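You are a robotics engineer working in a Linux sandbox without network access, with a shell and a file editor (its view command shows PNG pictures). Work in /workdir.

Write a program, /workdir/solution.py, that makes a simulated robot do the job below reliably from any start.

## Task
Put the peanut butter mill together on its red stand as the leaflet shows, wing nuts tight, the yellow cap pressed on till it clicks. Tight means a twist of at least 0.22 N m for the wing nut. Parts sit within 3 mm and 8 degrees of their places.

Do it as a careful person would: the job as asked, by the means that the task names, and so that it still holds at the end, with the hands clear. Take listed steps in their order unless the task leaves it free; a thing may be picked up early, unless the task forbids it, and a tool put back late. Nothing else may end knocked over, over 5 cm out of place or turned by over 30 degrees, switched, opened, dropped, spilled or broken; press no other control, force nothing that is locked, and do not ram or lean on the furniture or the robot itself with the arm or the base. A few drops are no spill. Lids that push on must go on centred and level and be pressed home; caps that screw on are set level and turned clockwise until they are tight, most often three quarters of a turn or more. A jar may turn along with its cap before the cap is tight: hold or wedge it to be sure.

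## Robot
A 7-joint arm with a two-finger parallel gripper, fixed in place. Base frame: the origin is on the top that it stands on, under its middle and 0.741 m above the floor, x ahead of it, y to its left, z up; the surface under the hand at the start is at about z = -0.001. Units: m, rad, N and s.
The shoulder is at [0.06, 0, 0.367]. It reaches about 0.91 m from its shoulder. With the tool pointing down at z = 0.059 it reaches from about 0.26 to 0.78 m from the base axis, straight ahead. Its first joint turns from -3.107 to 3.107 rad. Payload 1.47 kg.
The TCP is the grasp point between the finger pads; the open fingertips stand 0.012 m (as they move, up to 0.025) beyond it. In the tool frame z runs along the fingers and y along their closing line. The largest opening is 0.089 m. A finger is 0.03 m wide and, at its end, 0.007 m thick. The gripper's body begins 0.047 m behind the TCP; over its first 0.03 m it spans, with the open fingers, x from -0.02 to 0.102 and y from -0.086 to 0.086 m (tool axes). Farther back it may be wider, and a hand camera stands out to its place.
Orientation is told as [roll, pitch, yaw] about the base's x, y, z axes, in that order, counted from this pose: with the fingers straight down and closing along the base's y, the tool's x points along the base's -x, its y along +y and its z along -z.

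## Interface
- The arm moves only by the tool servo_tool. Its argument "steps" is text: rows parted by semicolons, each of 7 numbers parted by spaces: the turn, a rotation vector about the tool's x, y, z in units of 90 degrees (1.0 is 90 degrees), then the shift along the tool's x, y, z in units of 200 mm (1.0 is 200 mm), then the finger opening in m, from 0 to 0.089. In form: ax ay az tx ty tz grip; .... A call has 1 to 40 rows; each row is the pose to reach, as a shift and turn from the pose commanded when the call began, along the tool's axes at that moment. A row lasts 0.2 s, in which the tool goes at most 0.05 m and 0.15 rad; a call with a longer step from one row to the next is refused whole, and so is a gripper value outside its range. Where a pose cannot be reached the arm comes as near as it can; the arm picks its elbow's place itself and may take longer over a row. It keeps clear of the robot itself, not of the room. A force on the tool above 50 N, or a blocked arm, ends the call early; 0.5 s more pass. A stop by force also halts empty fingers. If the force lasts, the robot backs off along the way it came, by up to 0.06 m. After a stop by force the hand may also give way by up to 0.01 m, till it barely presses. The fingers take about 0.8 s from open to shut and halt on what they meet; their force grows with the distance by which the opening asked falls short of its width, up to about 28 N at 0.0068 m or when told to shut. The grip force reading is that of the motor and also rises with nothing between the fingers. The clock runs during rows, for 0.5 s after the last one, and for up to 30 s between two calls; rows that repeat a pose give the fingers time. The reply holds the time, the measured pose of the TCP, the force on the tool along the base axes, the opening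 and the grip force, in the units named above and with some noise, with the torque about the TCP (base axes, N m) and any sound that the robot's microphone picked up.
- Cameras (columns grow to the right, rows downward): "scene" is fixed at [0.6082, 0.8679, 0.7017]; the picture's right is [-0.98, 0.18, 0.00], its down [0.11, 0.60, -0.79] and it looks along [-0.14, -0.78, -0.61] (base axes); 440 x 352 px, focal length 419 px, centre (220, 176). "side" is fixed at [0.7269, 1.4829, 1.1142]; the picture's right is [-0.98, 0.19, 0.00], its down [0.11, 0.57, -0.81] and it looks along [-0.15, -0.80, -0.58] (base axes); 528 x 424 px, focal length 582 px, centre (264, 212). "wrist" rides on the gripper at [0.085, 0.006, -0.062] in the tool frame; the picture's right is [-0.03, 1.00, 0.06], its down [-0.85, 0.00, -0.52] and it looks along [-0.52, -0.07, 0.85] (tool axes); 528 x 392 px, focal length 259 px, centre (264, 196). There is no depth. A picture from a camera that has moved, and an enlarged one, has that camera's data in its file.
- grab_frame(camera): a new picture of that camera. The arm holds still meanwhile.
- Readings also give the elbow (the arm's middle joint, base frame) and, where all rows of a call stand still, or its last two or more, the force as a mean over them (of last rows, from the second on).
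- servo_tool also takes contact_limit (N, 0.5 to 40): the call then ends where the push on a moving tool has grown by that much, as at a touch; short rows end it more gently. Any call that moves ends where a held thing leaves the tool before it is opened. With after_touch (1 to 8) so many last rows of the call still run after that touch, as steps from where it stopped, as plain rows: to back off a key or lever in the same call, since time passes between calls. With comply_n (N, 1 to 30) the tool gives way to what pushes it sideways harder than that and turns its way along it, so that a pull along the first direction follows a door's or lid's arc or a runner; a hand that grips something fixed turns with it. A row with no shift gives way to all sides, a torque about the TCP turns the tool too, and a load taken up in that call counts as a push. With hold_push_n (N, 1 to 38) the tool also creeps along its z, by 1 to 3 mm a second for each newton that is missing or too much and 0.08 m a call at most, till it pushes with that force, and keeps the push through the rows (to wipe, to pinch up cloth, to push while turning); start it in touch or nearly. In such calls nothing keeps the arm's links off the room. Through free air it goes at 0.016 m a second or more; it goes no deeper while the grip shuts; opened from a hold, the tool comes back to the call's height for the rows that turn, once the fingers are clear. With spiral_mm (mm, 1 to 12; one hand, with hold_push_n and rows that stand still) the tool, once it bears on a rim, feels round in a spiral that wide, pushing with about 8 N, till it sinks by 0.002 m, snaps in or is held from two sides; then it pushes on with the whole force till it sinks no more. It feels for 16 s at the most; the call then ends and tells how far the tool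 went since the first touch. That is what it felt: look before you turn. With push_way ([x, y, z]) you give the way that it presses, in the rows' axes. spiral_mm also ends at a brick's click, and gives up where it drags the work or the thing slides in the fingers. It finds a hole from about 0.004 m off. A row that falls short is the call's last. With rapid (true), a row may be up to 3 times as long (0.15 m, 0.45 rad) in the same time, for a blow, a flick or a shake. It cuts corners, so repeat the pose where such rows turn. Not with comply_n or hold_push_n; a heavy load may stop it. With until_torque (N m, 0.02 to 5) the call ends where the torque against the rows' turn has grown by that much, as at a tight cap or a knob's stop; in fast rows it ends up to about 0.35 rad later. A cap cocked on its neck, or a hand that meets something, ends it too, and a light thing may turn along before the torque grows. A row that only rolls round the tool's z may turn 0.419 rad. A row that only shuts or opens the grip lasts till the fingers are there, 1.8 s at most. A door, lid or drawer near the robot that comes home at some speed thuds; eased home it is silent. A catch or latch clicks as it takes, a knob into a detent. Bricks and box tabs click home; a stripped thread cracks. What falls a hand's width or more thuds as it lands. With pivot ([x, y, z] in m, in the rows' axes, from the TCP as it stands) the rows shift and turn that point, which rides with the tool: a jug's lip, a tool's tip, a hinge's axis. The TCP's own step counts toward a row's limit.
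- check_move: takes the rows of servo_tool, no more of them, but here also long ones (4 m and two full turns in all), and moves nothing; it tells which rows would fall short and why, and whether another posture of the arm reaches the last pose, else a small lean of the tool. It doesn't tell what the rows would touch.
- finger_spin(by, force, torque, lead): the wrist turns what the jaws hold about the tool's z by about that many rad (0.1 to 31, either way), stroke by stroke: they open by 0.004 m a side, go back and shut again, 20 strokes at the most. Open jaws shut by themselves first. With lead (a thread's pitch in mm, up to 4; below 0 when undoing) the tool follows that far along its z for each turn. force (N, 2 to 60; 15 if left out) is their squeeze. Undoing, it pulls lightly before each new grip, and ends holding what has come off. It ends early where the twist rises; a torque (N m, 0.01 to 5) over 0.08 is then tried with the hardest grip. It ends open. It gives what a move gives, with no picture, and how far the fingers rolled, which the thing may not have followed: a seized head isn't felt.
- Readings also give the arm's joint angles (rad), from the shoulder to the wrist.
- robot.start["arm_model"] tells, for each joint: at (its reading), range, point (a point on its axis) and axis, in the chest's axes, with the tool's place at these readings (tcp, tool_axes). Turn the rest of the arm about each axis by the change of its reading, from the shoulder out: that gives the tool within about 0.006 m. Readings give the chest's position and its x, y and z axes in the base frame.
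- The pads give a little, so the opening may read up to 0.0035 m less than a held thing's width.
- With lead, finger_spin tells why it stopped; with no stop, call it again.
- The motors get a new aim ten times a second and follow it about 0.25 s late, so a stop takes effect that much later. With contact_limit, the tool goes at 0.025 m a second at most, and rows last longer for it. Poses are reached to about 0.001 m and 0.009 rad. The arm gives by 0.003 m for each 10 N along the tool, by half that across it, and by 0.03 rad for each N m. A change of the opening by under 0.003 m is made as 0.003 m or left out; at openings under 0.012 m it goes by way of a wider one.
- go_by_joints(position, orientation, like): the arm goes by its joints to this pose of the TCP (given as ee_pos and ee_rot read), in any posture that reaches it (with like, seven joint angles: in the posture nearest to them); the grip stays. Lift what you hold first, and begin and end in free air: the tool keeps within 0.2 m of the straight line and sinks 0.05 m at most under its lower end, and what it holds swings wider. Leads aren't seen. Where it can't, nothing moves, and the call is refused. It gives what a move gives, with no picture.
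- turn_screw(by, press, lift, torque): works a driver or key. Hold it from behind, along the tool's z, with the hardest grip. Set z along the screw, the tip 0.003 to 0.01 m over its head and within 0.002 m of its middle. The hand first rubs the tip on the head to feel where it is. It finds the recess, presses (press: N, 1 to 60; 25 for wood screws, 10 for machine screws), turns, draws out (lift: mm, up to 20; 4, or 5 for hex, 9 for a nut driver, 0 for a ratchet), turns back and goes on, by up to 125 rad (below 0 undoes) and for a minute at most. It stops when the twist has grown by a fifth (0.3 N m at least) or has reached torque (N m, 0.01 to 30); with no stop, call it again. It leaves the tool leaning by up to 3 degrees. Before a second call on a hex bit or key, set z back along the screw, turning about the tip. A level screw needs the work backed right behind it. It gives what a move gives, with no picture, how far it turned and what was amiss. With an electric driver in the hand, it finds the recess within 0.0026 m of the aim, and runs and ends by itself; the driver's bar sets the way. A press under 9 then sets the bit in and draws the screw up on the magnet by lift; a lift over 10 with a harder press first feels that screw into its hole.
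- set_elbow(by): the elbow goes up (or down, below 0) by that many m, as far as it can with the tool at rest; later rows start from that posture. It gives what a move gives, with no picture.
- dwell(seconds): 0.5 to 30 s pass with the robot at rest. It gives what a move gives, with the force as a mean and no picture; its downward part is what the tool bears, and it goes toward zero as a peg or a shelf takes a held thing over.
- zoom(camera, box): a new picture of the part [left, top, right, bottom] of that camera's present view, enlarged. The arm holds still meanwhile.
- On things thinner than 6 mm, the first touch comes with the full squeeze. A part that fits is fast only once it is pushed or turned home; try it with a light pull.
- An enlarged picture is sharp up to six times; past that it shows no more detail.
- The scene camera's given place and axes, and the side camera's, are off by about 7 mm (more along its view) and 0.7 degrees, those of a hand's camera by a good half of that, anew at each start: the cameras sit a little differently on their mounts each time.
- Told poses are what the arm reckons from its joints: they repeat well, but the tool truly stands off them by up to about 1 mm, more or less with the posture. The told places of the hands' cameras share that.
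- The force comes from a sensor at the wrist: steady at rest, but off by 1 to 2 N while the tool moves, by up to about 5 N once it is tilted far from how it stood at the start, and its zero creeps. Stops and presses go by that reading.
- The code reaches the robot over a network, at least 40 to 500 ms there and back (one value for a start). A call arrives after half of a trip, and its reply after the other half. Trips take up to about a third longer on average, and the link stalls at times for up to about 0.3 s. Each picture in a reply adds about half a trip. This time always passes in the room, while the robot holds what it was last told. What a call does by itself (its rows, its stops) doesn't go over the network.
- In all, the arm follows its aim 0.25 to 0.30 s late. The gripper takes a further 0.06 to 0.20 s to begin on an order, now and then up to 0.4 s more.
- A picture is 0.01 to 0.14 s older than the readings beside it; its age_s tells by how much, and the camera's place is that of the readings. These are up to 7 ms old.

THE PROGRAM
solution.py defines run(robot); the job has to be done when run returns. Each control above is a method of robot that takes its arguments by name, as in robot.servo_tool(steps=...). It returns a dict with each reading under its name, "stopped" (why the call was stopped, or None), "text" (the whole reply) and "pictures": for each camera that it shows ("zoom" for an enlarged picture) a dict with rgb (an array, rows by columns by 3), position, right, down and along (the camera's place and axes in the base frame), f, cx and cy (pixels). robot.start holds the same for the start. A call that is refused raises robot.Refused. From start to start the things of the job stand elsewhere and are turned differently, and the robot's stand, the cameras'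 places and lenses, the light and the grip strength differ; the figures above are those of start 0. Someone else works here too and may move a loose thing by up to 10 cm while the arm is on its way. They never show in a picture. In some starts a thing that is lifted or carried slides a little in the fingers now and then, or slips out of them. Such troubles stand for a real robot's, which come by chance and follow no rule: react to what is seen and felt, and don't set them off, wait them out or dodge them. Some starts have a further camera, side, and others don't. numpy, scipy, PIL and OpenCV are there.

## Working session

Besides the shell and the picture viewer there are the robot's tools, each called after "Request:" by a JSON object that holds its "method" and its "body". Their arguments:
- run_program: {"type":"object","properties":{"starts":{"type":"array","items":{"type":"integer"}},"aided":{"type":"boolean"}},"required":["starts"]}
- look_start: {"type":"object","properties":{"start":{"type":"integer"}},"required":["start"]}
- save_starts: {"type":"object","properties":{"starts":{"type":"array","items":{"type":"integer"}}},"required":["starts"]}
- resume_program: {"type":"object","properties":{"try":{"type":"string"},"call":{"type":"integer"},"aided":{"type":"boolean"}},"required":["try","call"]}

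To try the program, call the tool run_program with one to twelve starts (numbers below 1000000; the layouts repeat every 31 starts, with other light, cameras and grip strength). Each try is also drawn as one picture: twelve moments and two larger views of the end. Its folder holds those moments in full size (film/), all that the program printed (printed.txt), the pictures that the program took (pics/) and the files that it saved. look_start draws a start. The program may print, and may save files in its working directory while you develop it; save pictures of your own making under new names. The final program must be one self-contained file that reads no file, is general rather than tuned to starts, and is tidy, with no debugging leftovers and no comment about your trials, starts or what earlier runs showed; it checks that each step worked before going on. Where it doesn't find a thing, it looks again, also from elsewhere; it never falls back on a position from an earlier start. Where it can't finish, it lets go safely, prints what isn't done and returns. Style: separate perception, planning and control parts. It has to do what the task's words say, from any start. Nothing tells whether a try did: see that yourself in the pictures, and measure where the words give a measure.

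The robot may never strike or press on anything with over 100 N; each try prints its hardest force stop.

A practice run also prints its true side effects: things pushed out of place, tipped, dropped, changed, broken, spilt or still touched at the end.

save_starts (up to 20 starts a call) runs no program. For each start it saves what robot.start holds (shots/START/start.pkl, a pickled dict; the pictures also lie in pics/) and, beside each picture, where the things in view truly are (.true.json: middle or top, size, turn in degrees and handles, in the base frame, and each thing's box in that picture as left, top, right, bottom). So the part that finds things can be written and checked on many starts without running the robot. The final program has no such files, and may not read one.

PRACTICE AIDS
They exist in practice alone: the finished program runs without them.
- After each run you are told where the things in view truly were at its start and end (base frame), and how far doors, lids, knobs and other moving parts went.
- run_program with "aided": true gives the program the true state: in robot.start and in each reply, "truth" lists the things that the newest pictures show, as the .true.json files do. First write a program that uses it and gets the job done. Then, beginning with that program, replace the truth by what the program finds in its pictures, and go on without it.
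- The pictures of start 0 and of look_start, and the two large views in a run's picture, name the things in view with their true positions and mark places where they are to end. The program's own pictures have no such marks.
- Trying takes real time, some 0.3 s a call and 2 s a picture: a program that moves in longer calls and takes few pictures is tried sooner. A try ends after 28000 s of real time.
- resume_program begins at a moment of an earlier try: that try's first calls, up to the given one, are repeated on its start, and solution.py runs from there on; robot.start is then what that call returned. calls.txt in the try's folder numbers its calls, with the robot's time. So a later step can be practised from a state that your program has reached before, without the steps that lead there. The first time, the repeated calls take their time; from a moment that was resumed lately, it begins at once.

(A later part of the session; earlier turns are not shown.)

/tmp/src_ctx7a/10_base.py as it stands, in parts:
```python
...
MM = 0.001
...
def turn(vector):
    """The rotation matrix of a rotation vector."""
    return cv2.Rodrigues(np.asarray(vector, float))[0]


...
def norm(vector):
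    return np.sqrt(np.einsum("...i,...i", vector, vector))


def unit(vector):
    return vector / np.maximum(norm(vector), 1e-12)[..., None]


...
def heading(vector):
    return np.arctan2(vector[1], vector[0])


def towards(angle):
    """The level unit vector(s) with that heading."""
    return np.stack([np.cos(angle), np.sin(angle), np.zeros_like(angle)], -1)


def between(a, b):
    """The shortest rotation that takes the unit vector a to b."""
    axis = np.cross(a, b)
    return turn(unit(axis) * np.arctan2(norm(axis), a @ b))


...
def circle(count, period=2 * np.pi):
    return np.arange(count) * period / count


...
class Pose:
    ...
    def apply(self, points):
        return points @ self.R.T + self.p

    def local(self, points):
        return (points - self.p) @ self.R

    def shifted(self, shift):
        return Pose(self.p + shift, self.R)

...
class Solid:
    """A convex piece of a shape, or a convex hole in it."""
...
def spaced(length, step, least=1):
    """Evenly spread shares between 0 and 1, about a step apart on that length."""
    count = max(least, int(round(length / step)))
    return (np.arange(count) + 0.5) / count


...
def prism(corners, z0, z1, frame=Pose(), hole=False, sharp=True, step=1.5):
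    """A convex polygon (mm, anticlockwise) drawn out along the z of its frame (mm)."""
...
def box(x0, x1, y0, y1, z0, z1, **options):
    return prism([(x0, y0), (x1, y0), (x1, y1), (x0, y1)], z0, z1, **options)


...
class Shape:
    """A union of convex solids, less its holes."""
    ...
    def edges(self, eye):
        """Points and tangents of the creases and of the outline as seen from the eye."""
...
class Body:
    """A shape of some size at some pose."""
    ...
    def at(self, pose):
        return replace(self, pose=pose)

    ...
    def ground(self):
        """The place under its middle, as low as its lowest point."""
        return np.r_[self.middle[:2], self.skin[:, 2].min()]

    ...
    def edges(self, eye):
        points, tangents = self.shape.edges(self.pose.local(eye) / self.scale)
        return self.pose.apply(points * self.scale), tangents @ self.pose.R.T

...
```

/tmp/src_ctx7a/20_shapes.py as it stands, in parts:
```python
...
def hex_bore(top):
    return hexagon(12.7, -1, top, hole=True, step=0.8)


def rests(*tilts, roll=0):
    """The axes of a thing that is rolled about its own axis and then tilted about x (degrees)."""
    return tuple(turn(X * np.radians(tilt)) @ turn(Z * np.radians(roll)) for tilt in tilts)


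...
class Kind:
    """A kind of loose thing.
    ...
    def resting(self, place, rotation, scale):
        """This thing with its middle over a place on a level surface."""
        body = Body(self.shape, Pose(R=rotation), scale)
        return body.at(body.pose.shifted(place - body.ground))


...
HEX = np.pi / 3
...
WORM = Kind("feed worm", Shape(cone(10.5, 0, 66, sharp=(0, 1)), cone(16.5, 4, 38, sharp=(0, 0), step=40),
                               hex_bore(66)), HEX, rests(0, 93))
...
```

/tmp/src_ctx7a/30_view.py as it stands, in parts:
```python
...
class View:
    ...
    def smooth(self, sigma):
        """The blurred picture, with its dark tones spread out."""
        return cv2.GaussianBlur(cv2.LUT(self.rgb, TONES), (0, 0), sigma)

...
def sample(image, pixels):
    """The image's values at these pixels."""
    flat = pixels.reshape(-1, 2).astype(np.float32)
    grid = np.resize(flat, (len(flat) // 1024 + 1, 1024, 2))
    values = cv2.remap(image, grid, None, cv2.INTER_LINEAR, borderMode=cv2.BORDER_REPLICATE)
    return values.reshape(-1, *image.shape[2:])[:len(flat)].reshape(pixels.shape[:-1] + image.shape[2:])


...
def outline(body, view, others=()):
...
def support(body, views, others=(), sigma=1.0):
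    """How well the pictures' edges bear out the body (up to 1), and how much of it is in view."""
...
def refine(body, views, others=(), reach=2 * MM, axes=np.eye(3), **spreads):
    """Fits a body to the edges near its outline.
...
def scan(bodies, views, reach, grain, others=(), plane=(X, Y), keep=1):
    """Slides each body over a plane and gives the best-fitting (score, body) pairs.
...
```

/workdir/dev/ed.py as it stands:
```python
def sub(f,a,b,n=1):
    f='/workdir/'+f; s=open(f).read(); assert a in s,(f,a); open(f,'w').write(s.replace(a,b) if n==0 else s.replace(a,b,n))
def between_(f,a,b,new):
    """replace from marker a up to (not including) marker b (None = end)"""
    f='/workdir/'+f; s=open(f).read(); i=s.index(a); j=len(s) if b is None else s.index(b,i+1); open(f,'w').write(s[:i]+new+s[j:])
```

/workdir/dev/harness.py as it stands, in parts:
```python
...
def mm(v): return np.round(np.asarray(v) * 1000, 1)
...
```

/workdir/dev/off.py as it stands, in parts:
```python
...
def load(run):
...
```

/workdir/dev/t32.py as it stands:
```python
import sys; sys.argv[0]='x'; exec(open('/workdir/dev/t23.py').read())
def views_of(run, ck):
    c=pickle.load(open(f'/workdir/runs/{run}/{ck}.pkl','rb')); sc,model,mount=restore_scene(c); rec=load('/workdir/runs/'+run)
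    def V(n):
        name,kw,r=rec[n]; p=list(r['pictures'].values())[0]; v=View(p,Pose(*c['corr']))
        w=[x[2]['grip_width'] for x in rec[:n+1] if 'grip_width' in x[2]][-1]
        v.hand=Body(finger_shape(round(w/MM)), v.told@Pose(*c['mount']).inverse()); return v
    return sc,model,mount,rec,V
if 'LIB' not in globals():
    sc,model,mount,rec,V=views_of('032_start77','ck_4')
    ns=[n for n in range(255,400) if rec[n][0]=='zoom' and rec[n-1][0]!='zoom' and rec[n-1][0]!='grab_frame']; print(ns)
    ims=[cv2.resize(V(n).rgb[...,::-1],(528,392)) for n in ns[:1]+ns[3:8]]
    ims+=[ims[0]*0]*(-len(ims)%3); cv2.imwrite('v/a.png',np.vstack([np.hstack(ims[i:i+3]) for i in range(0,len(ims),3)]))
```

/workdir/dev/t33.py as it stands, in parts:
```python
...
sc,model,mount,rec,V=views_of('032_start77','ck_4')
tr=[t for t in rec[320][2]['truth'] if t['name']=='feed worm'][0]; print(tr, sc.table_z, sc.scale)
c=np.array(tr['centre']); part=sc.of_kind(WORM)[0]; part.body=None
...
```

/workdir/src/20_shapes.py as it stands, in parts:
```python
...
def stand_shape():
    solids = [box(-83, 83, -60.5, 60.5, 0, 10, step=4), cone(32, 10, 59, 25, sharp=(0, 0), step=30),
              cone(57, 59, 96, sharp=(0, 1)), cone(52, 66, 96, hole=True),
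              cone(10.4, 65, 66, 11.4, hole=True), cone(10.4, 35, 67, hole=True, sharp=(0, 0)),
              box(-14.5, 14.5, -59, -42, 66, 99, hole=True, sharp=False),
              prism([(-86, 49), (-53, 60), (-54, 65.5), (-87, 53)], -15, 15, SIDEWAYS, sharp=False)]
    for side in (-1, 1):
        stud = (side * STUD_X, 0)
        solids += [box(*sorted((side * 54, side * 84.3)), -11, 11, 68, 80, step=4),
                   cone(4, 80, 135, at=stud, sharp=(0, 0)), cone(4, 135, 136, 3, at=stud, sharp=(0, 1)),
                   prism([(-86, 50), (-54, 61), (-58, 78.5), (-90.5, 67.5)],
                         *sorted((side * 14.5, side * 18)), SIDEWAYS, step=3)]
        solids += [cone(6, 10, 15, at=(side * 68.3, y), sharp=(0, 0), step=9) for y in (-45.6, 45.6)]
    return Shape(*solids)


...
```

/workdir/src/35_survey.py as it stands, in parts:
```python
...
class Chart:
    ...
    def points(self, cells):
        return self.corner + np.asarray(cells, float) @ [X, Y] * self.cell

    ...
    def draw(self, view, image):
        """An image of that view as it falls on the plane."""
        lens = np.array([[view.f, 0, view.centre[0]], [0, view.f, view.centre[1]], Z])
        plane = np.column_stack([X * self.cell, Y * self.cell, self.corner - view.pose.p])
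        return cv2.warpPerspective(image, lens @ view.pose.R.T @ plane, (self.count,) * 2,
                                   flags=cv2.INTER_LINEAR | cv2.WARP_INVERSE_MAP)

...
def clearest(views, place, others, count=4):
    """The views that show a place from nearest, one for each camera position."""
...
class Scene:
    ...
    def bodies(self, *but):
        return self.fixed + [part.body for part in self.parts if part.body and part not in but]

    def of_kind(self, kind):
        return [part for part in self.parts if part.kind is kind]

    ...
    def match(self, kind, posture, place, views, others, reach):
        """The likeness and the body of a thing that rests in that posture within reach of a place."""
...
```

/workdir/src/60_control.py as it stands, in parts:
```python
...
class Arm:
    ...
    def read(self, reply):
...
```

```bash
cd /workdir && cp -r src /tmp/src_ctx8a && cat > /tmp/e.py <<'EOF'
exec(open('dev/ed.py').read())
f='src/10_base.py'
between_(f, 'def cone(r0', 'def prism(', '''def placed(frame, normals, offsets, creases, tangents, skin, hole, lathe=None):
    """The solid that is given in a frame's axes, in mm."""
    length, normals = norm(normals), unit(normals) @ frame.R.T
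    return Solid(normals, (offsets / length + normals @ frame.p) * MM, frame.apply(creases) * MM,
                 tangents @ frame.R.T, frame.apply(skin) * MM, hole, lathe)


def cone(r0, z0, z1, r1=None, at=(0, 0), frame=Pose(), hole=False, sharp=(True, True), step=1.5):
    """A cylinder or a cut cone along the z of its frame (mm); sharp tells which of its rims are edges."""
    r1 = r0 if r1 is None else r1
    frame, slope = frame.shifted([*at, 0]), (r1 - r0) / (z1 - z0)
    sides = 48 if max(r0, r1) > 20 else 24
    fit = 1.0 if hole else np.cos(np.pi / sides)
    normals = np.vstack([towards(circle(sides)) - slope * fit * Z, Z, -Z])
    offsets = np.r_[[fit * (r0 - slope * z0)] * sides, z1, -z0]
    creases, tangents, skin = [np.zeros((0, 3))], [np.zeros((0, 3))], []
    for radius, z, is_edge in zip((r0, r1), (z0, z1), sharp):
        if is_edge:
            out = towards(2 * np.pi * spaced(2 * np.pi * radius, step, 24))
            creases.append(radius * out + z * Z)
            tangents.append(np.cross(Z, out))
    section = np.array([(0, z0), (r0, z0), (r1, z1), (0, z1)], float)
    for a, b in zip(section, section[1:]):
        for radius, z in np.linspace(a, b, int(norm(b - a) / 4) + 2):
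            skin.append(z * Z + radius * towards(2 * np.pi * spaced(2 * np.pi * radius, 4)))
    return placed(frame, normals, offsets, np.vstack(creases), np.vstack(tangents), np.vstack(skin), hole,
                  None if hole else (frame, r0, slope, z0, z1, step))


def coil(wire, radius, z0, z1, turns):
    """The pieces of a right-handed coil about z, from the radius of its wire and of its turns (mm)."""
    shares = np.linspace(0, 1, round(12 * turns) + 1)
    knots = radius * towards(2 * np.pi * turns * shares) + np.outer(z0 + shares * (z1 - z0), Z)
    return [cone(wire, -0.5, norm(b - a) + 0.5, frame=Pose(a, between(Z, unit(b - a))), sharp=(0, 0), step=2.5)
            for a, b in zip(knots, knots[1:])]


''')
between_(f, '''    normals = normals @ frame.R.T
    shown''', '\n\ndef box(', '''    shown = slice(None if sharp else 0)
    return placed(frame, normals, offsets, np.vstack(creases)[shown], np.vstack(tangents)[shown], np.vstack(skin), hole)
''')
between_(f, '        for middle, r0, slope, z0, z1, step in', '        points, tangents = np.vstack(points), np.vstack(tangents)', '''        for frame, r0, slope, z0, z1, step in (s.lathe for s in self.pieces if s.lathe):
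            away = frame.local(eye / MM)
            cosine = (r0 + slope * (away[2] - z0)) / max(norm(away[:2]), 1e-6)
            if abs(cosine) < 0.97:
                outs = towards(heading(away) + np.array([-1, 1]) * np.arccos(cosine))
                lines = (slope * outs + Z) * (z1 - z0)
                shares = spaced(norm(lines[0]), step)[:, None, None]
                points.append(frame.apply(r0 * outs + z0 * Z + shares * lines).reshape(-1, 3) * MM)
                tangents.append(np.tile(unit(lines) @ frame.R.T, (len(shares), 1)))
''')
EOF
python3 /tmp/e.py; cat > dev/t34.py <<'EOF'
LIB=1; exec(open('/workdir/dev/t32.py').read())
sc,model,mount,rec,V=views_of('032_start77','ck_4')
c=np.array([.597,.465,.009])
def shape(w=3.5,R=13.5,z0=6,z1=38,turns=2.6): return Shape(cone(10.5,0,66),*coil(w,R,z0,z1,turns),hex_bore(66))
S=shape(); ims=[]
v=V(218); 
for yaw in (-115,):
    b=Body(S,Pose(np.array([.6413,.3853,sc.table_z]),turn(Z*np.radians(yaw))),sc.scale); ims.append(draw([b],v,size=600))
ims.append(draw([b],V(218),size=600)*0+cv2.resize(draw([Body(Shape(cone(1,0,1),cone(1,65,66)),b.pose,b.scale)],v,size=600,pad=60),(600,600)))
t=time.time(); [outline(b,v) for _ in range(20)]; print((time.time()-t)/20)
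cv2.imwrite('v/a.png',np.hstack(ims))
EOF
python3 dev/t34.py
```

```text
0.0034403562545776366
```

View /workdir/v/a.png

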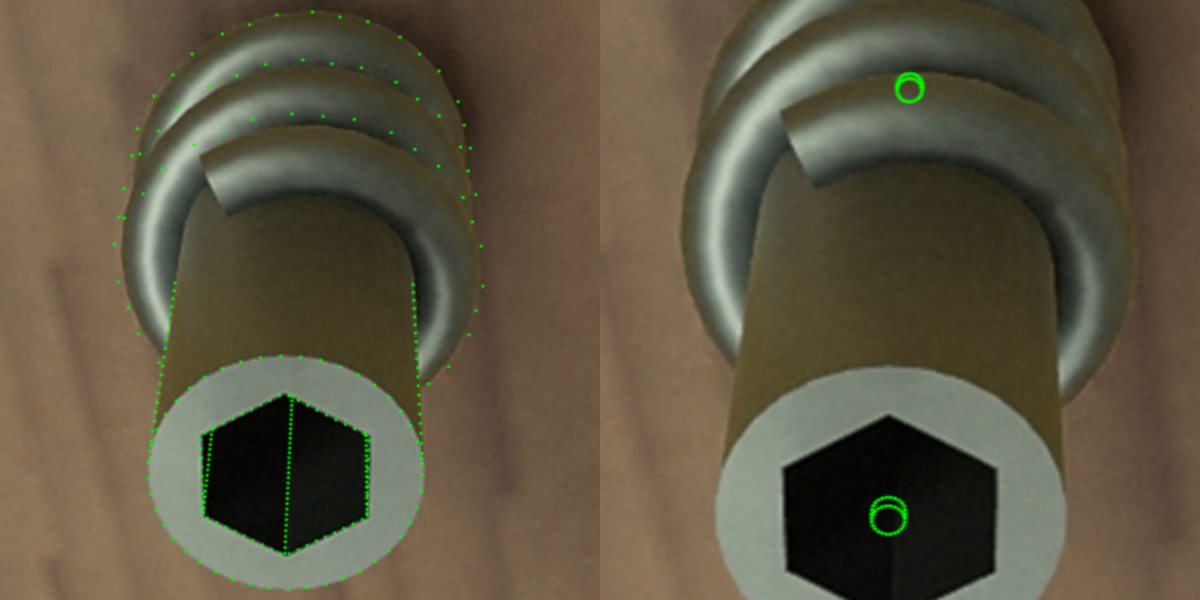

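```bash
cd /workdir && cat > dev/t34.py <<'EOF'
LIB=1; exec(open('/workdir/dev/t32.py').read())
data=[]
for run in ('032_start77','032_start75','032_start76','032_start78','032_start80','032_start81'):
    sc,model,mount,rec,V=views_of(run,'ck_4'); n0=pickle.load(open(f'runs/{run}/ck_4.pkl','rb'))['call']
    ns=[n for n in range(n0,n0+25) if rec[n][0]=='zoom']
    n=ns[0]; v=V(n); tr=[t for t in rec[n][2]['truth'] if t['name']=='feed worm'][0]
    b=WORM.resting(np.r_[tr['centre'][:2],sc.table_z],turn(Z*np.radians(tr['yaw'])),sc.scale); b=refine(b,[v],x=.01,y=.01,yaw=.05); data.append((b,v))
    if run=='032_start77': lying=[V(320),V(264)]; tz,scale=sc.table_z,sc.scale
    del rec
pickle.dump(([(b.pose.p,b.pose.R,b.scale) for b,v in data]),open('/tmp/w.pkl','wb'))
def shape(w,R,z0,z1,turns): return Shape(cone(10.5,0,66),*coil(w,R,z0,z1,turns),cone(6.7,-1,67,hole=True))
def score(x,sig):
    S=shape(*x); return np.mean([support(replace(b,shape=S),[v],sigma=sig)[0] for b,v in data])
x=np.array([3.5,13,6,40,2.6]); steps=np.array([.3,.3,.6,.6,.05])
for sig,k in ((3.3,2),(2.2,1),(1.5,.5)):
    best=score(x,sig)
    for it in range(4):
        ch=False
        for d in [*np.diag(steps*k),np.array([0,0,0,.65,.05])*k,np.array([.3,-.3,0,0,0])*k]:
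            for s in (1,-1):
                while (q:=score(x+s*d,sig))>best: best,x,ch=q,x+s*d,True
        if not ch: break
    print(x,best)
S=shape(*x); ims=[draw([replace(b,shape=S)],v,size=400) for b,v in data[:4]]
fits=[]
for roll in range(0,360,45):
    b=Body(S,Pose(R=turn(Z*np.radians(30))@rests(93,roll=roll)[0]),scale); b=b.at(b.pose.shifted([.597,.465,.009]-b.middle))
    b=scan([b],lying,.012,1*MM)[0][1]
    for _ in range(2): b=refine(b,lying,x=.01,y=.01,z=.003,yaw=.1,roll=.1,pitch=.1)
    fits.append((support(b,lying)[0],b)); print(roll,fits[-1][0],mm(b.middle),mm(b.ground[2]-tz),np.degrees(b.pose.tilt))
b=max(fits,key=lambda f:f[0])[1]; ims+=[draw([b],v,size=400) for v in lying]
cv2.imwrite('v/a.png',np.vstack([np.hstack(ims[:3]),np.hstack(ims[3:])]))
EOF
time python3 dev/t34.py
```

```text
[ 6.5  8.8  2.4 41.2  2.4] 0.7886867769343257
[ 6.5  8.8  2.4 41.2  2.4] 0.8326336110031112
[ 6.5   8.65  2.4  41.2   2.4 ] 0.846769143221374
0 0.3445592660264121 [597.  468.2   8.2] -1.0 93.35267279008825
45 0.36902822755613846 [604.  453.6  11. ] 1.4 88.19258450463639
90 0.39174481493018914 [597.7 463.7  10.4] 1.1 89.90594521653559
135 0.38338048924471546 [597.4 464.1   8.7] -1.1 93.12406057555604
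180 0.3852176222608183 [597.5 464.1   8.8] -0.9 92.82079799038138
225 0.28003880366165523 [601.2 458.5  11.1] 1.8 93.46347351130532
270 0.35387866374031623 [597.3 464.6   9.3] 0.1 90.17747015779865
315 0.36279340975763885 [594.3 469.    4.2] -5.1 91.26421056536117
real	0m9.911s
user	0m10.037s
sys	0m0.280s
```

View /workdir/v/a.png

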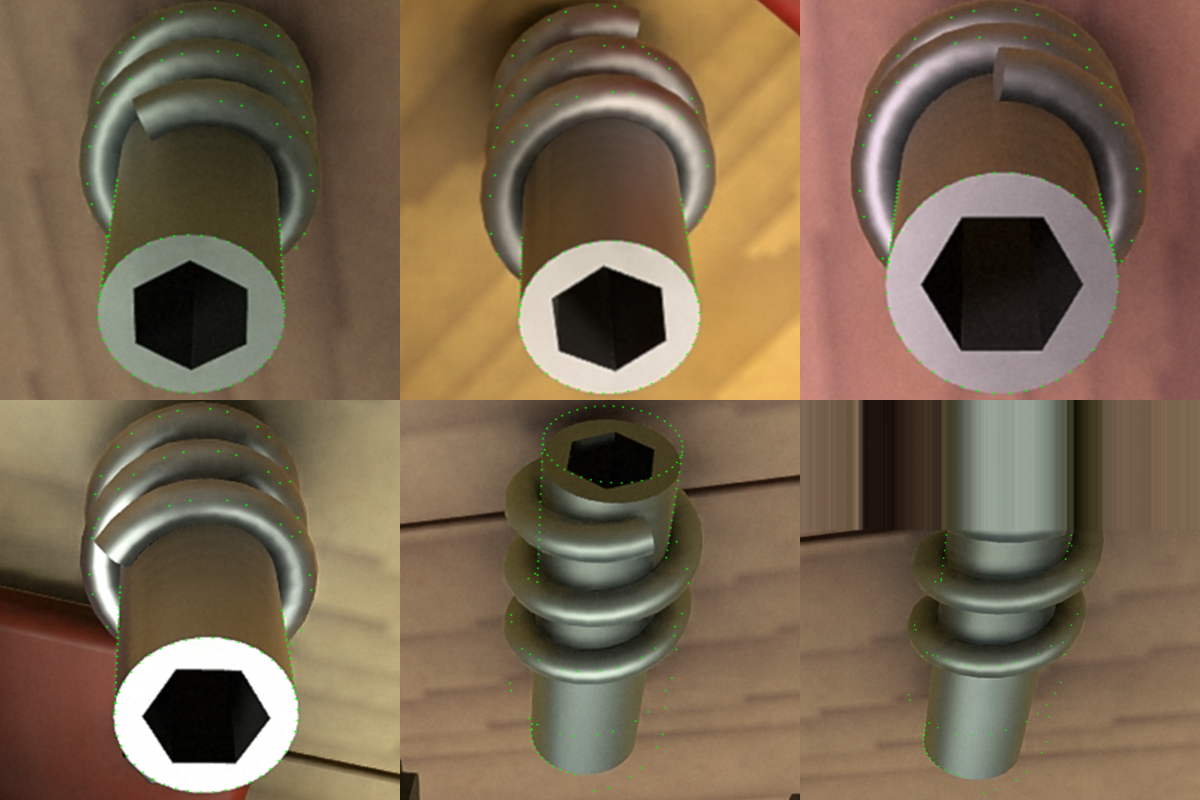

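```bash
cd /workdir && cat > /tmp/e.py <<'EOF'
exec(open('dev/ed.py').read())
sub('src/10_base.py', "sharp=(0, 0), step=2.5)\n            for a, b in zip(knots", "sharp=(0, 0))\n            for a, b in zip(knots")
sub('src/10_base.py', "cone(wire, -0.5, norm(b - a) + 0.5,", "cone(wire, 0, norm(b - a),")
f='dev/t34.py'
between_(f,'def shape(','S=shape(*x); ims','''def shape(w,R,z0,pitch,turns): return Shape(cone(10.5,0,66),*coil(w,R,z0,z0+pitch*turns,turns),cone(6.7,0,66,hole=True))
CORE=Shape(cone(10.5,0,66))
def score(x,sig):
    w,R,z0,pitch,turns=x; S=Shape(*coil(w,R,z0,z0+pitch*turns,turns)); return np.mean([support(replace(b,shape=S),[v],[replace(b,shape=CORE)],sigma=sig)[0] for b,v in data])
x=np.array([3.4,13,5,12,2.75]); steps=np.array([.15,.3,.6,.3,0])
for sig,k in ((5.0,2),(2.2,1),(1.5,.5)):
    best=score(x,sig)
    for it in range(4):
        ch=False
        for d in [*np.diag(steps*k)[1:4],np.array([0,0,.4,-.3,0])*k]:
            for s in (1,-1):
                while (q:=score(x+s*d,sig))>best: best,x,ch=q,x+s*d,True
        if not ch: break
    print(x,best)
print([round(score(np.r_[x[:4],t],1.5),2) for t in (2.5,2.6,2.7,2.8,2.9,3.0,3.1)])
''')
sub(f,'np.radians(30)','np.radians(210)')
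EOF
python3 /tmp/e.py; time python3 dev/t34.py
```

```text
[ 3.4  11.2   1.8  14.4   2.75] 0.6211685200948133
[ 3.4  11.5   2.2  14.1   2.75] 0.7121792573865573
[ 3.4  11.35  1.8  14.4   2.75] 0.7095969640571459
[np.float64(0.74), np.float64(0.73), np.float64(0.71), np.float64(0.7), np.float64(0.69), np.float64(0.69), np.float64(0.67)]
0 0.6969302467408381 [597.8 463.8   9.2] -0.1 92.84770834349555
45 0.6987069882261752 [598.3 462.9  10.5] 1.9 93.57659676120808
90 0.6970985042734804 [597.9 463.6   9.5] 0.5 93.0543677888887
135 0.6779891928468893 [597.7 463.7   9.2] 0.8 92.84205924003089
180 0.6306202778863507 [597.7 463.5   9.6] 0.7 92.99559107366069
225 0.546163220796789 [597.6 463.7   9.3] 0.6 92.91101450123514
270 0.5109487815973295 [597.8 463.7   9.5] 1.0 92.89946196551655
315 0.5994799390146967 [598.9 462.5   9.1] 0.1 89.53712410538392
real	0m8.728s
user	0m8.736s
sys	0m0.320s
```

View /workdir/v/a.png

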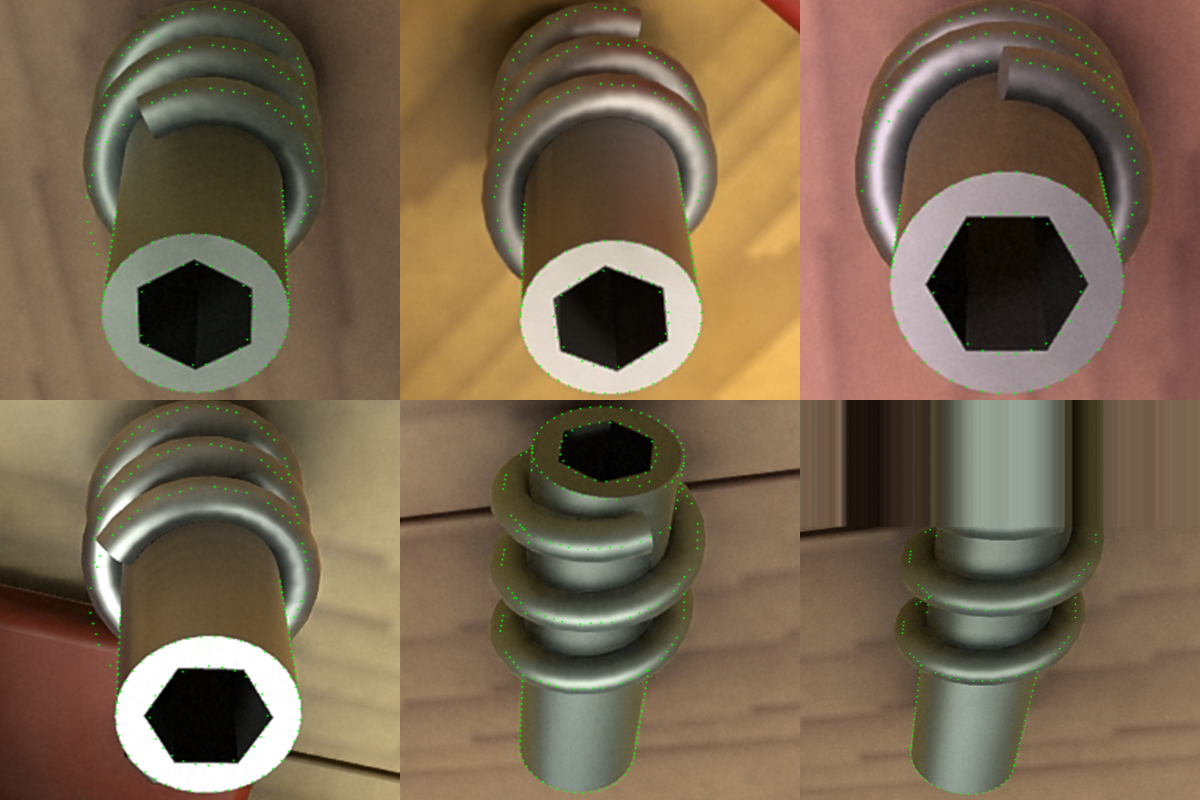

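```bash
cd /workdir && cat > /tmp/e.py <<'EOF'
exec(open('dev/ed.py').read())
f='dev/t34.py'
between_(f,'def score(','S=shape(*x); ims','''def sharpness(v):
    g=lambda s: norm(np.concatenate([cv2.Sobel(v.smooth(s),cv2.CV_32F,*d) for d in ((1,0),(0,1))],-1))
    return np.clip(g(1.0)-g(3.3),0,.08)
SH=[sharpness(v) for b,v in data]; BL={s:[cv2.GaussianBlur(h,(0,0),s) for h in SH] for s in (2.0,1.0)}
def score(x,sig):
    w,R,z0,pitch,turns=x; S=Shape(*coil(w,R,z0,z0+pitch*turns,turns)); return 100*np.mean([sample(h,outline(replace(b,shape=S),v,[replace(b,shape=CORE)]).pixels).mean() for (b,v),h in zip(data,BL[sig])])
x=max((np.array([3.5,R,z0,p,2.5]) for R in (12.2,12.8) for z0 in (3,4.5,6) for p in (12.8,13.6,14.4)),key=lambda x:score(x,2.0)); steps=np.array([.15,.2,.4,.2,0]); print(x)
for sig,k in ((2.0,1),(1.0,.5)):
    best=score(x,sig)
    for it in range(4):
        ch=False
        for d in [*np.diag(steps*k)[:4],np.array([0,0,.4,-.3,0])*k,np.array([.2,-.2,0,0,0])*k]:
            for s in (1,-1):
                while (q:=score(x+s*d,sig))>best: best,x,ch=q,x+s*d,True
        if not ch: break
    print(x,best)
''')
sub(f,"ims=[draw([replace(b,shape=S)],v,size=400) for b,v in data[:4]]","ims=[draw([replace(b,shape=S)],v,size=400) for b,v in data[:2]]")
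sub(f,"np.vstack([np.hstack(ims[:3]),np.hstack(ims[3:])])","np.hstack(ims[:3])")
EOF
python3 /tmp/e.py; time python3 dev/t34.py
```

```text
[ 3.5 12.8  3.  13.6  2.5]
[ 5.55 10.6   1.8  13.9   2.5 ] 6.5565543
[ 5.8  10.5   3.2  13.75  2.5 ] 7.1394258
0 0.5770607612104218 [598.2 462.9   9.9] 0.2 93.10844039069364
45 0.7642152711570379 [598.2 463.    9.8] -0.1 92.9235713382587
90 0.7700372469533479 [597.6 463.9   8.6] -1.7 92.5297392830816
135 0.7656131306319229 [598.5 462.7  10.5] 0.0 93.47838727291459
180 0.7075505066046642 [598.2 463.2   9.7] -0.5 93.09252129018884
225 0.6856305869240072 [597.8 463.6   9. ] -1.3 92.78647320278706
270 0.6313039244132702 [598.2 463.1   9.8] -0.4 93.19710244718566
315 0.5883250240491389 [598.  463.2   9.5] -0.5 92.9619888728644
real	0m10.577s
user	0m10.733s
sys	0m0.312s
```

View /workdir/v/a.png

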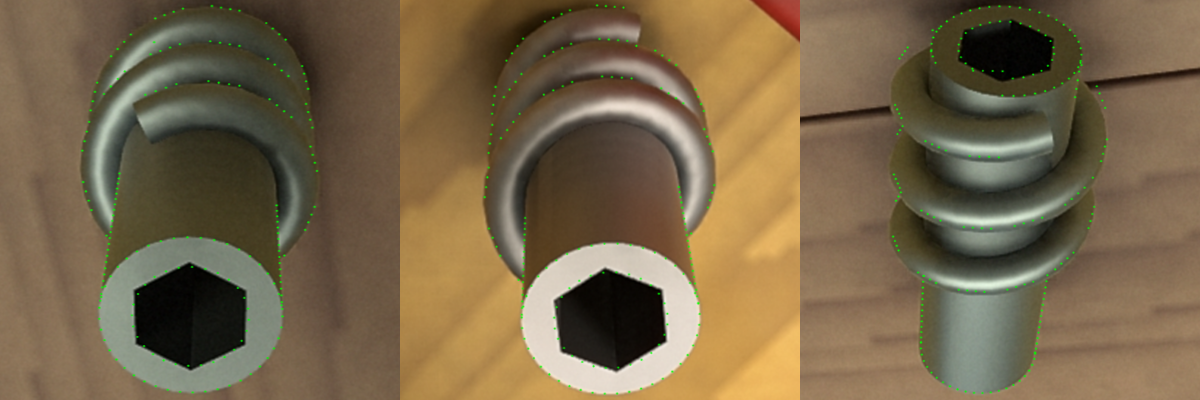

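```bash
cd /workdir && cat > dev/t33.py <<'EOF'
LIB=1; exec(open('/workdir/dev/t32.py').read())
sc,model,mount,rec,V=views_of('032_start77','ck_4')
c=np.array([.598,.4635,.0092]); part=sc.of_kind(WORM)[0]; part.body=None
sets={'q1':range(226,244),'q2':range(244,262),'q3':range(280,298),'c':[320]}
for w,R,z0 in ((3.5,12.8,5),(4.5,11.8,4.2)):
  k=Kind("feed worm", Shape(cone(10.5,0,66),*coil(w,R,z0,z0+34.4,2.5),cone(6.7,0,66,hole=True)), HEX, sum((rests(93,roll=r) for r in (45,135,225,315)),()))
  for nm,ns in sets.items():
    for place in (np.r_[c[:2]+[.008,-.008],sc.table_z],np.r_[.8405,.625,sc.table_z])[:1+(nm!='c')]:
        vs=clearest([V(n) for n in ns if rec[n][0]=='zoom'],place,sc.bodies()); t=time.time()
        r=[sc.match(k,p,place,vs,sc.bodies(),.025) for p in k.postures] if vs else []
        print(w,nm,len(vs),'%.1fs'%(time.time()-t),*[f'{s:.2f} {norm(b.middle-c)/MM:.0f}mm {np.degrees(heading(b.pose.R[:,2])):.0f} |' for s,b in r])
EOF
python3 dev/t33.py
```

```text
3.5 q1 2 1.6s 0.35 18mm 23 | 0.43 6mm 121 | 0.35 16mm 23 | 0.35 18mm 31 |
3.5 q1 3 2.6s 0.35 276mm 132 | 0.33 275mm 132 | 0.32 275mm -43 | 0.35 281mm -43 |
3.5 q2 3 2.5s 0.43 4mm 123 | 0.52 5mm 122 | 0.45 2mm 134 | 0.29 16mm 23 |
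3.5 q2 0 0.0s
3.5 q3 2 1.7s 0.49 3mm 125 | 0.53 4mm 123 | 0.45 2mm 133 | 0.45 4mm 124 |
3.5 q3 2 1.6s 0.26 279mm -50 | 0.26 276mm 133 | 0.28 278mm -50 | 0.28 277mm -48 |
3.5 c 1 0.9s 0.43 3mm 122 | 0.45 3mm 115 | 0.70 1mm 121 | 0.43 24mm -58 |
4.5 q1 2 1.6s 0.36 17mm 12 | 0.36 17mm 24 | 0.36 18mm 24 | 0.34 20mm 24 |
4.5 q1 3 2.5s 0.36 276mm 132 | 0.35 275mm 132 | 0.34 281mm -43 | 0.36 282mm -43 |
4.5 q2 3 2.5s 0.37 5mm 122 | 0.43 5mm 123 | 0.54 5mm 123 | 0.36 7mm 146 |
4.5 q2 0 0.0s
4.5 q3 2 1.8s 0.47 1mm 122 | 0.47 4mm 123 | 0.59 2mm 126 | 0.52 3mm 124 |
4.5 q3 2 1.8s 0.29 278mm -47 | 0.27 276mm 133 | 0.31 278mm -50 | 0.34 277mm -45 |
4.5 c 1 1.0s 0.42 3mm 122 | 0.50 2mm 124 | 0.71 1mm 122 | 0.48 24mm -56 |
```

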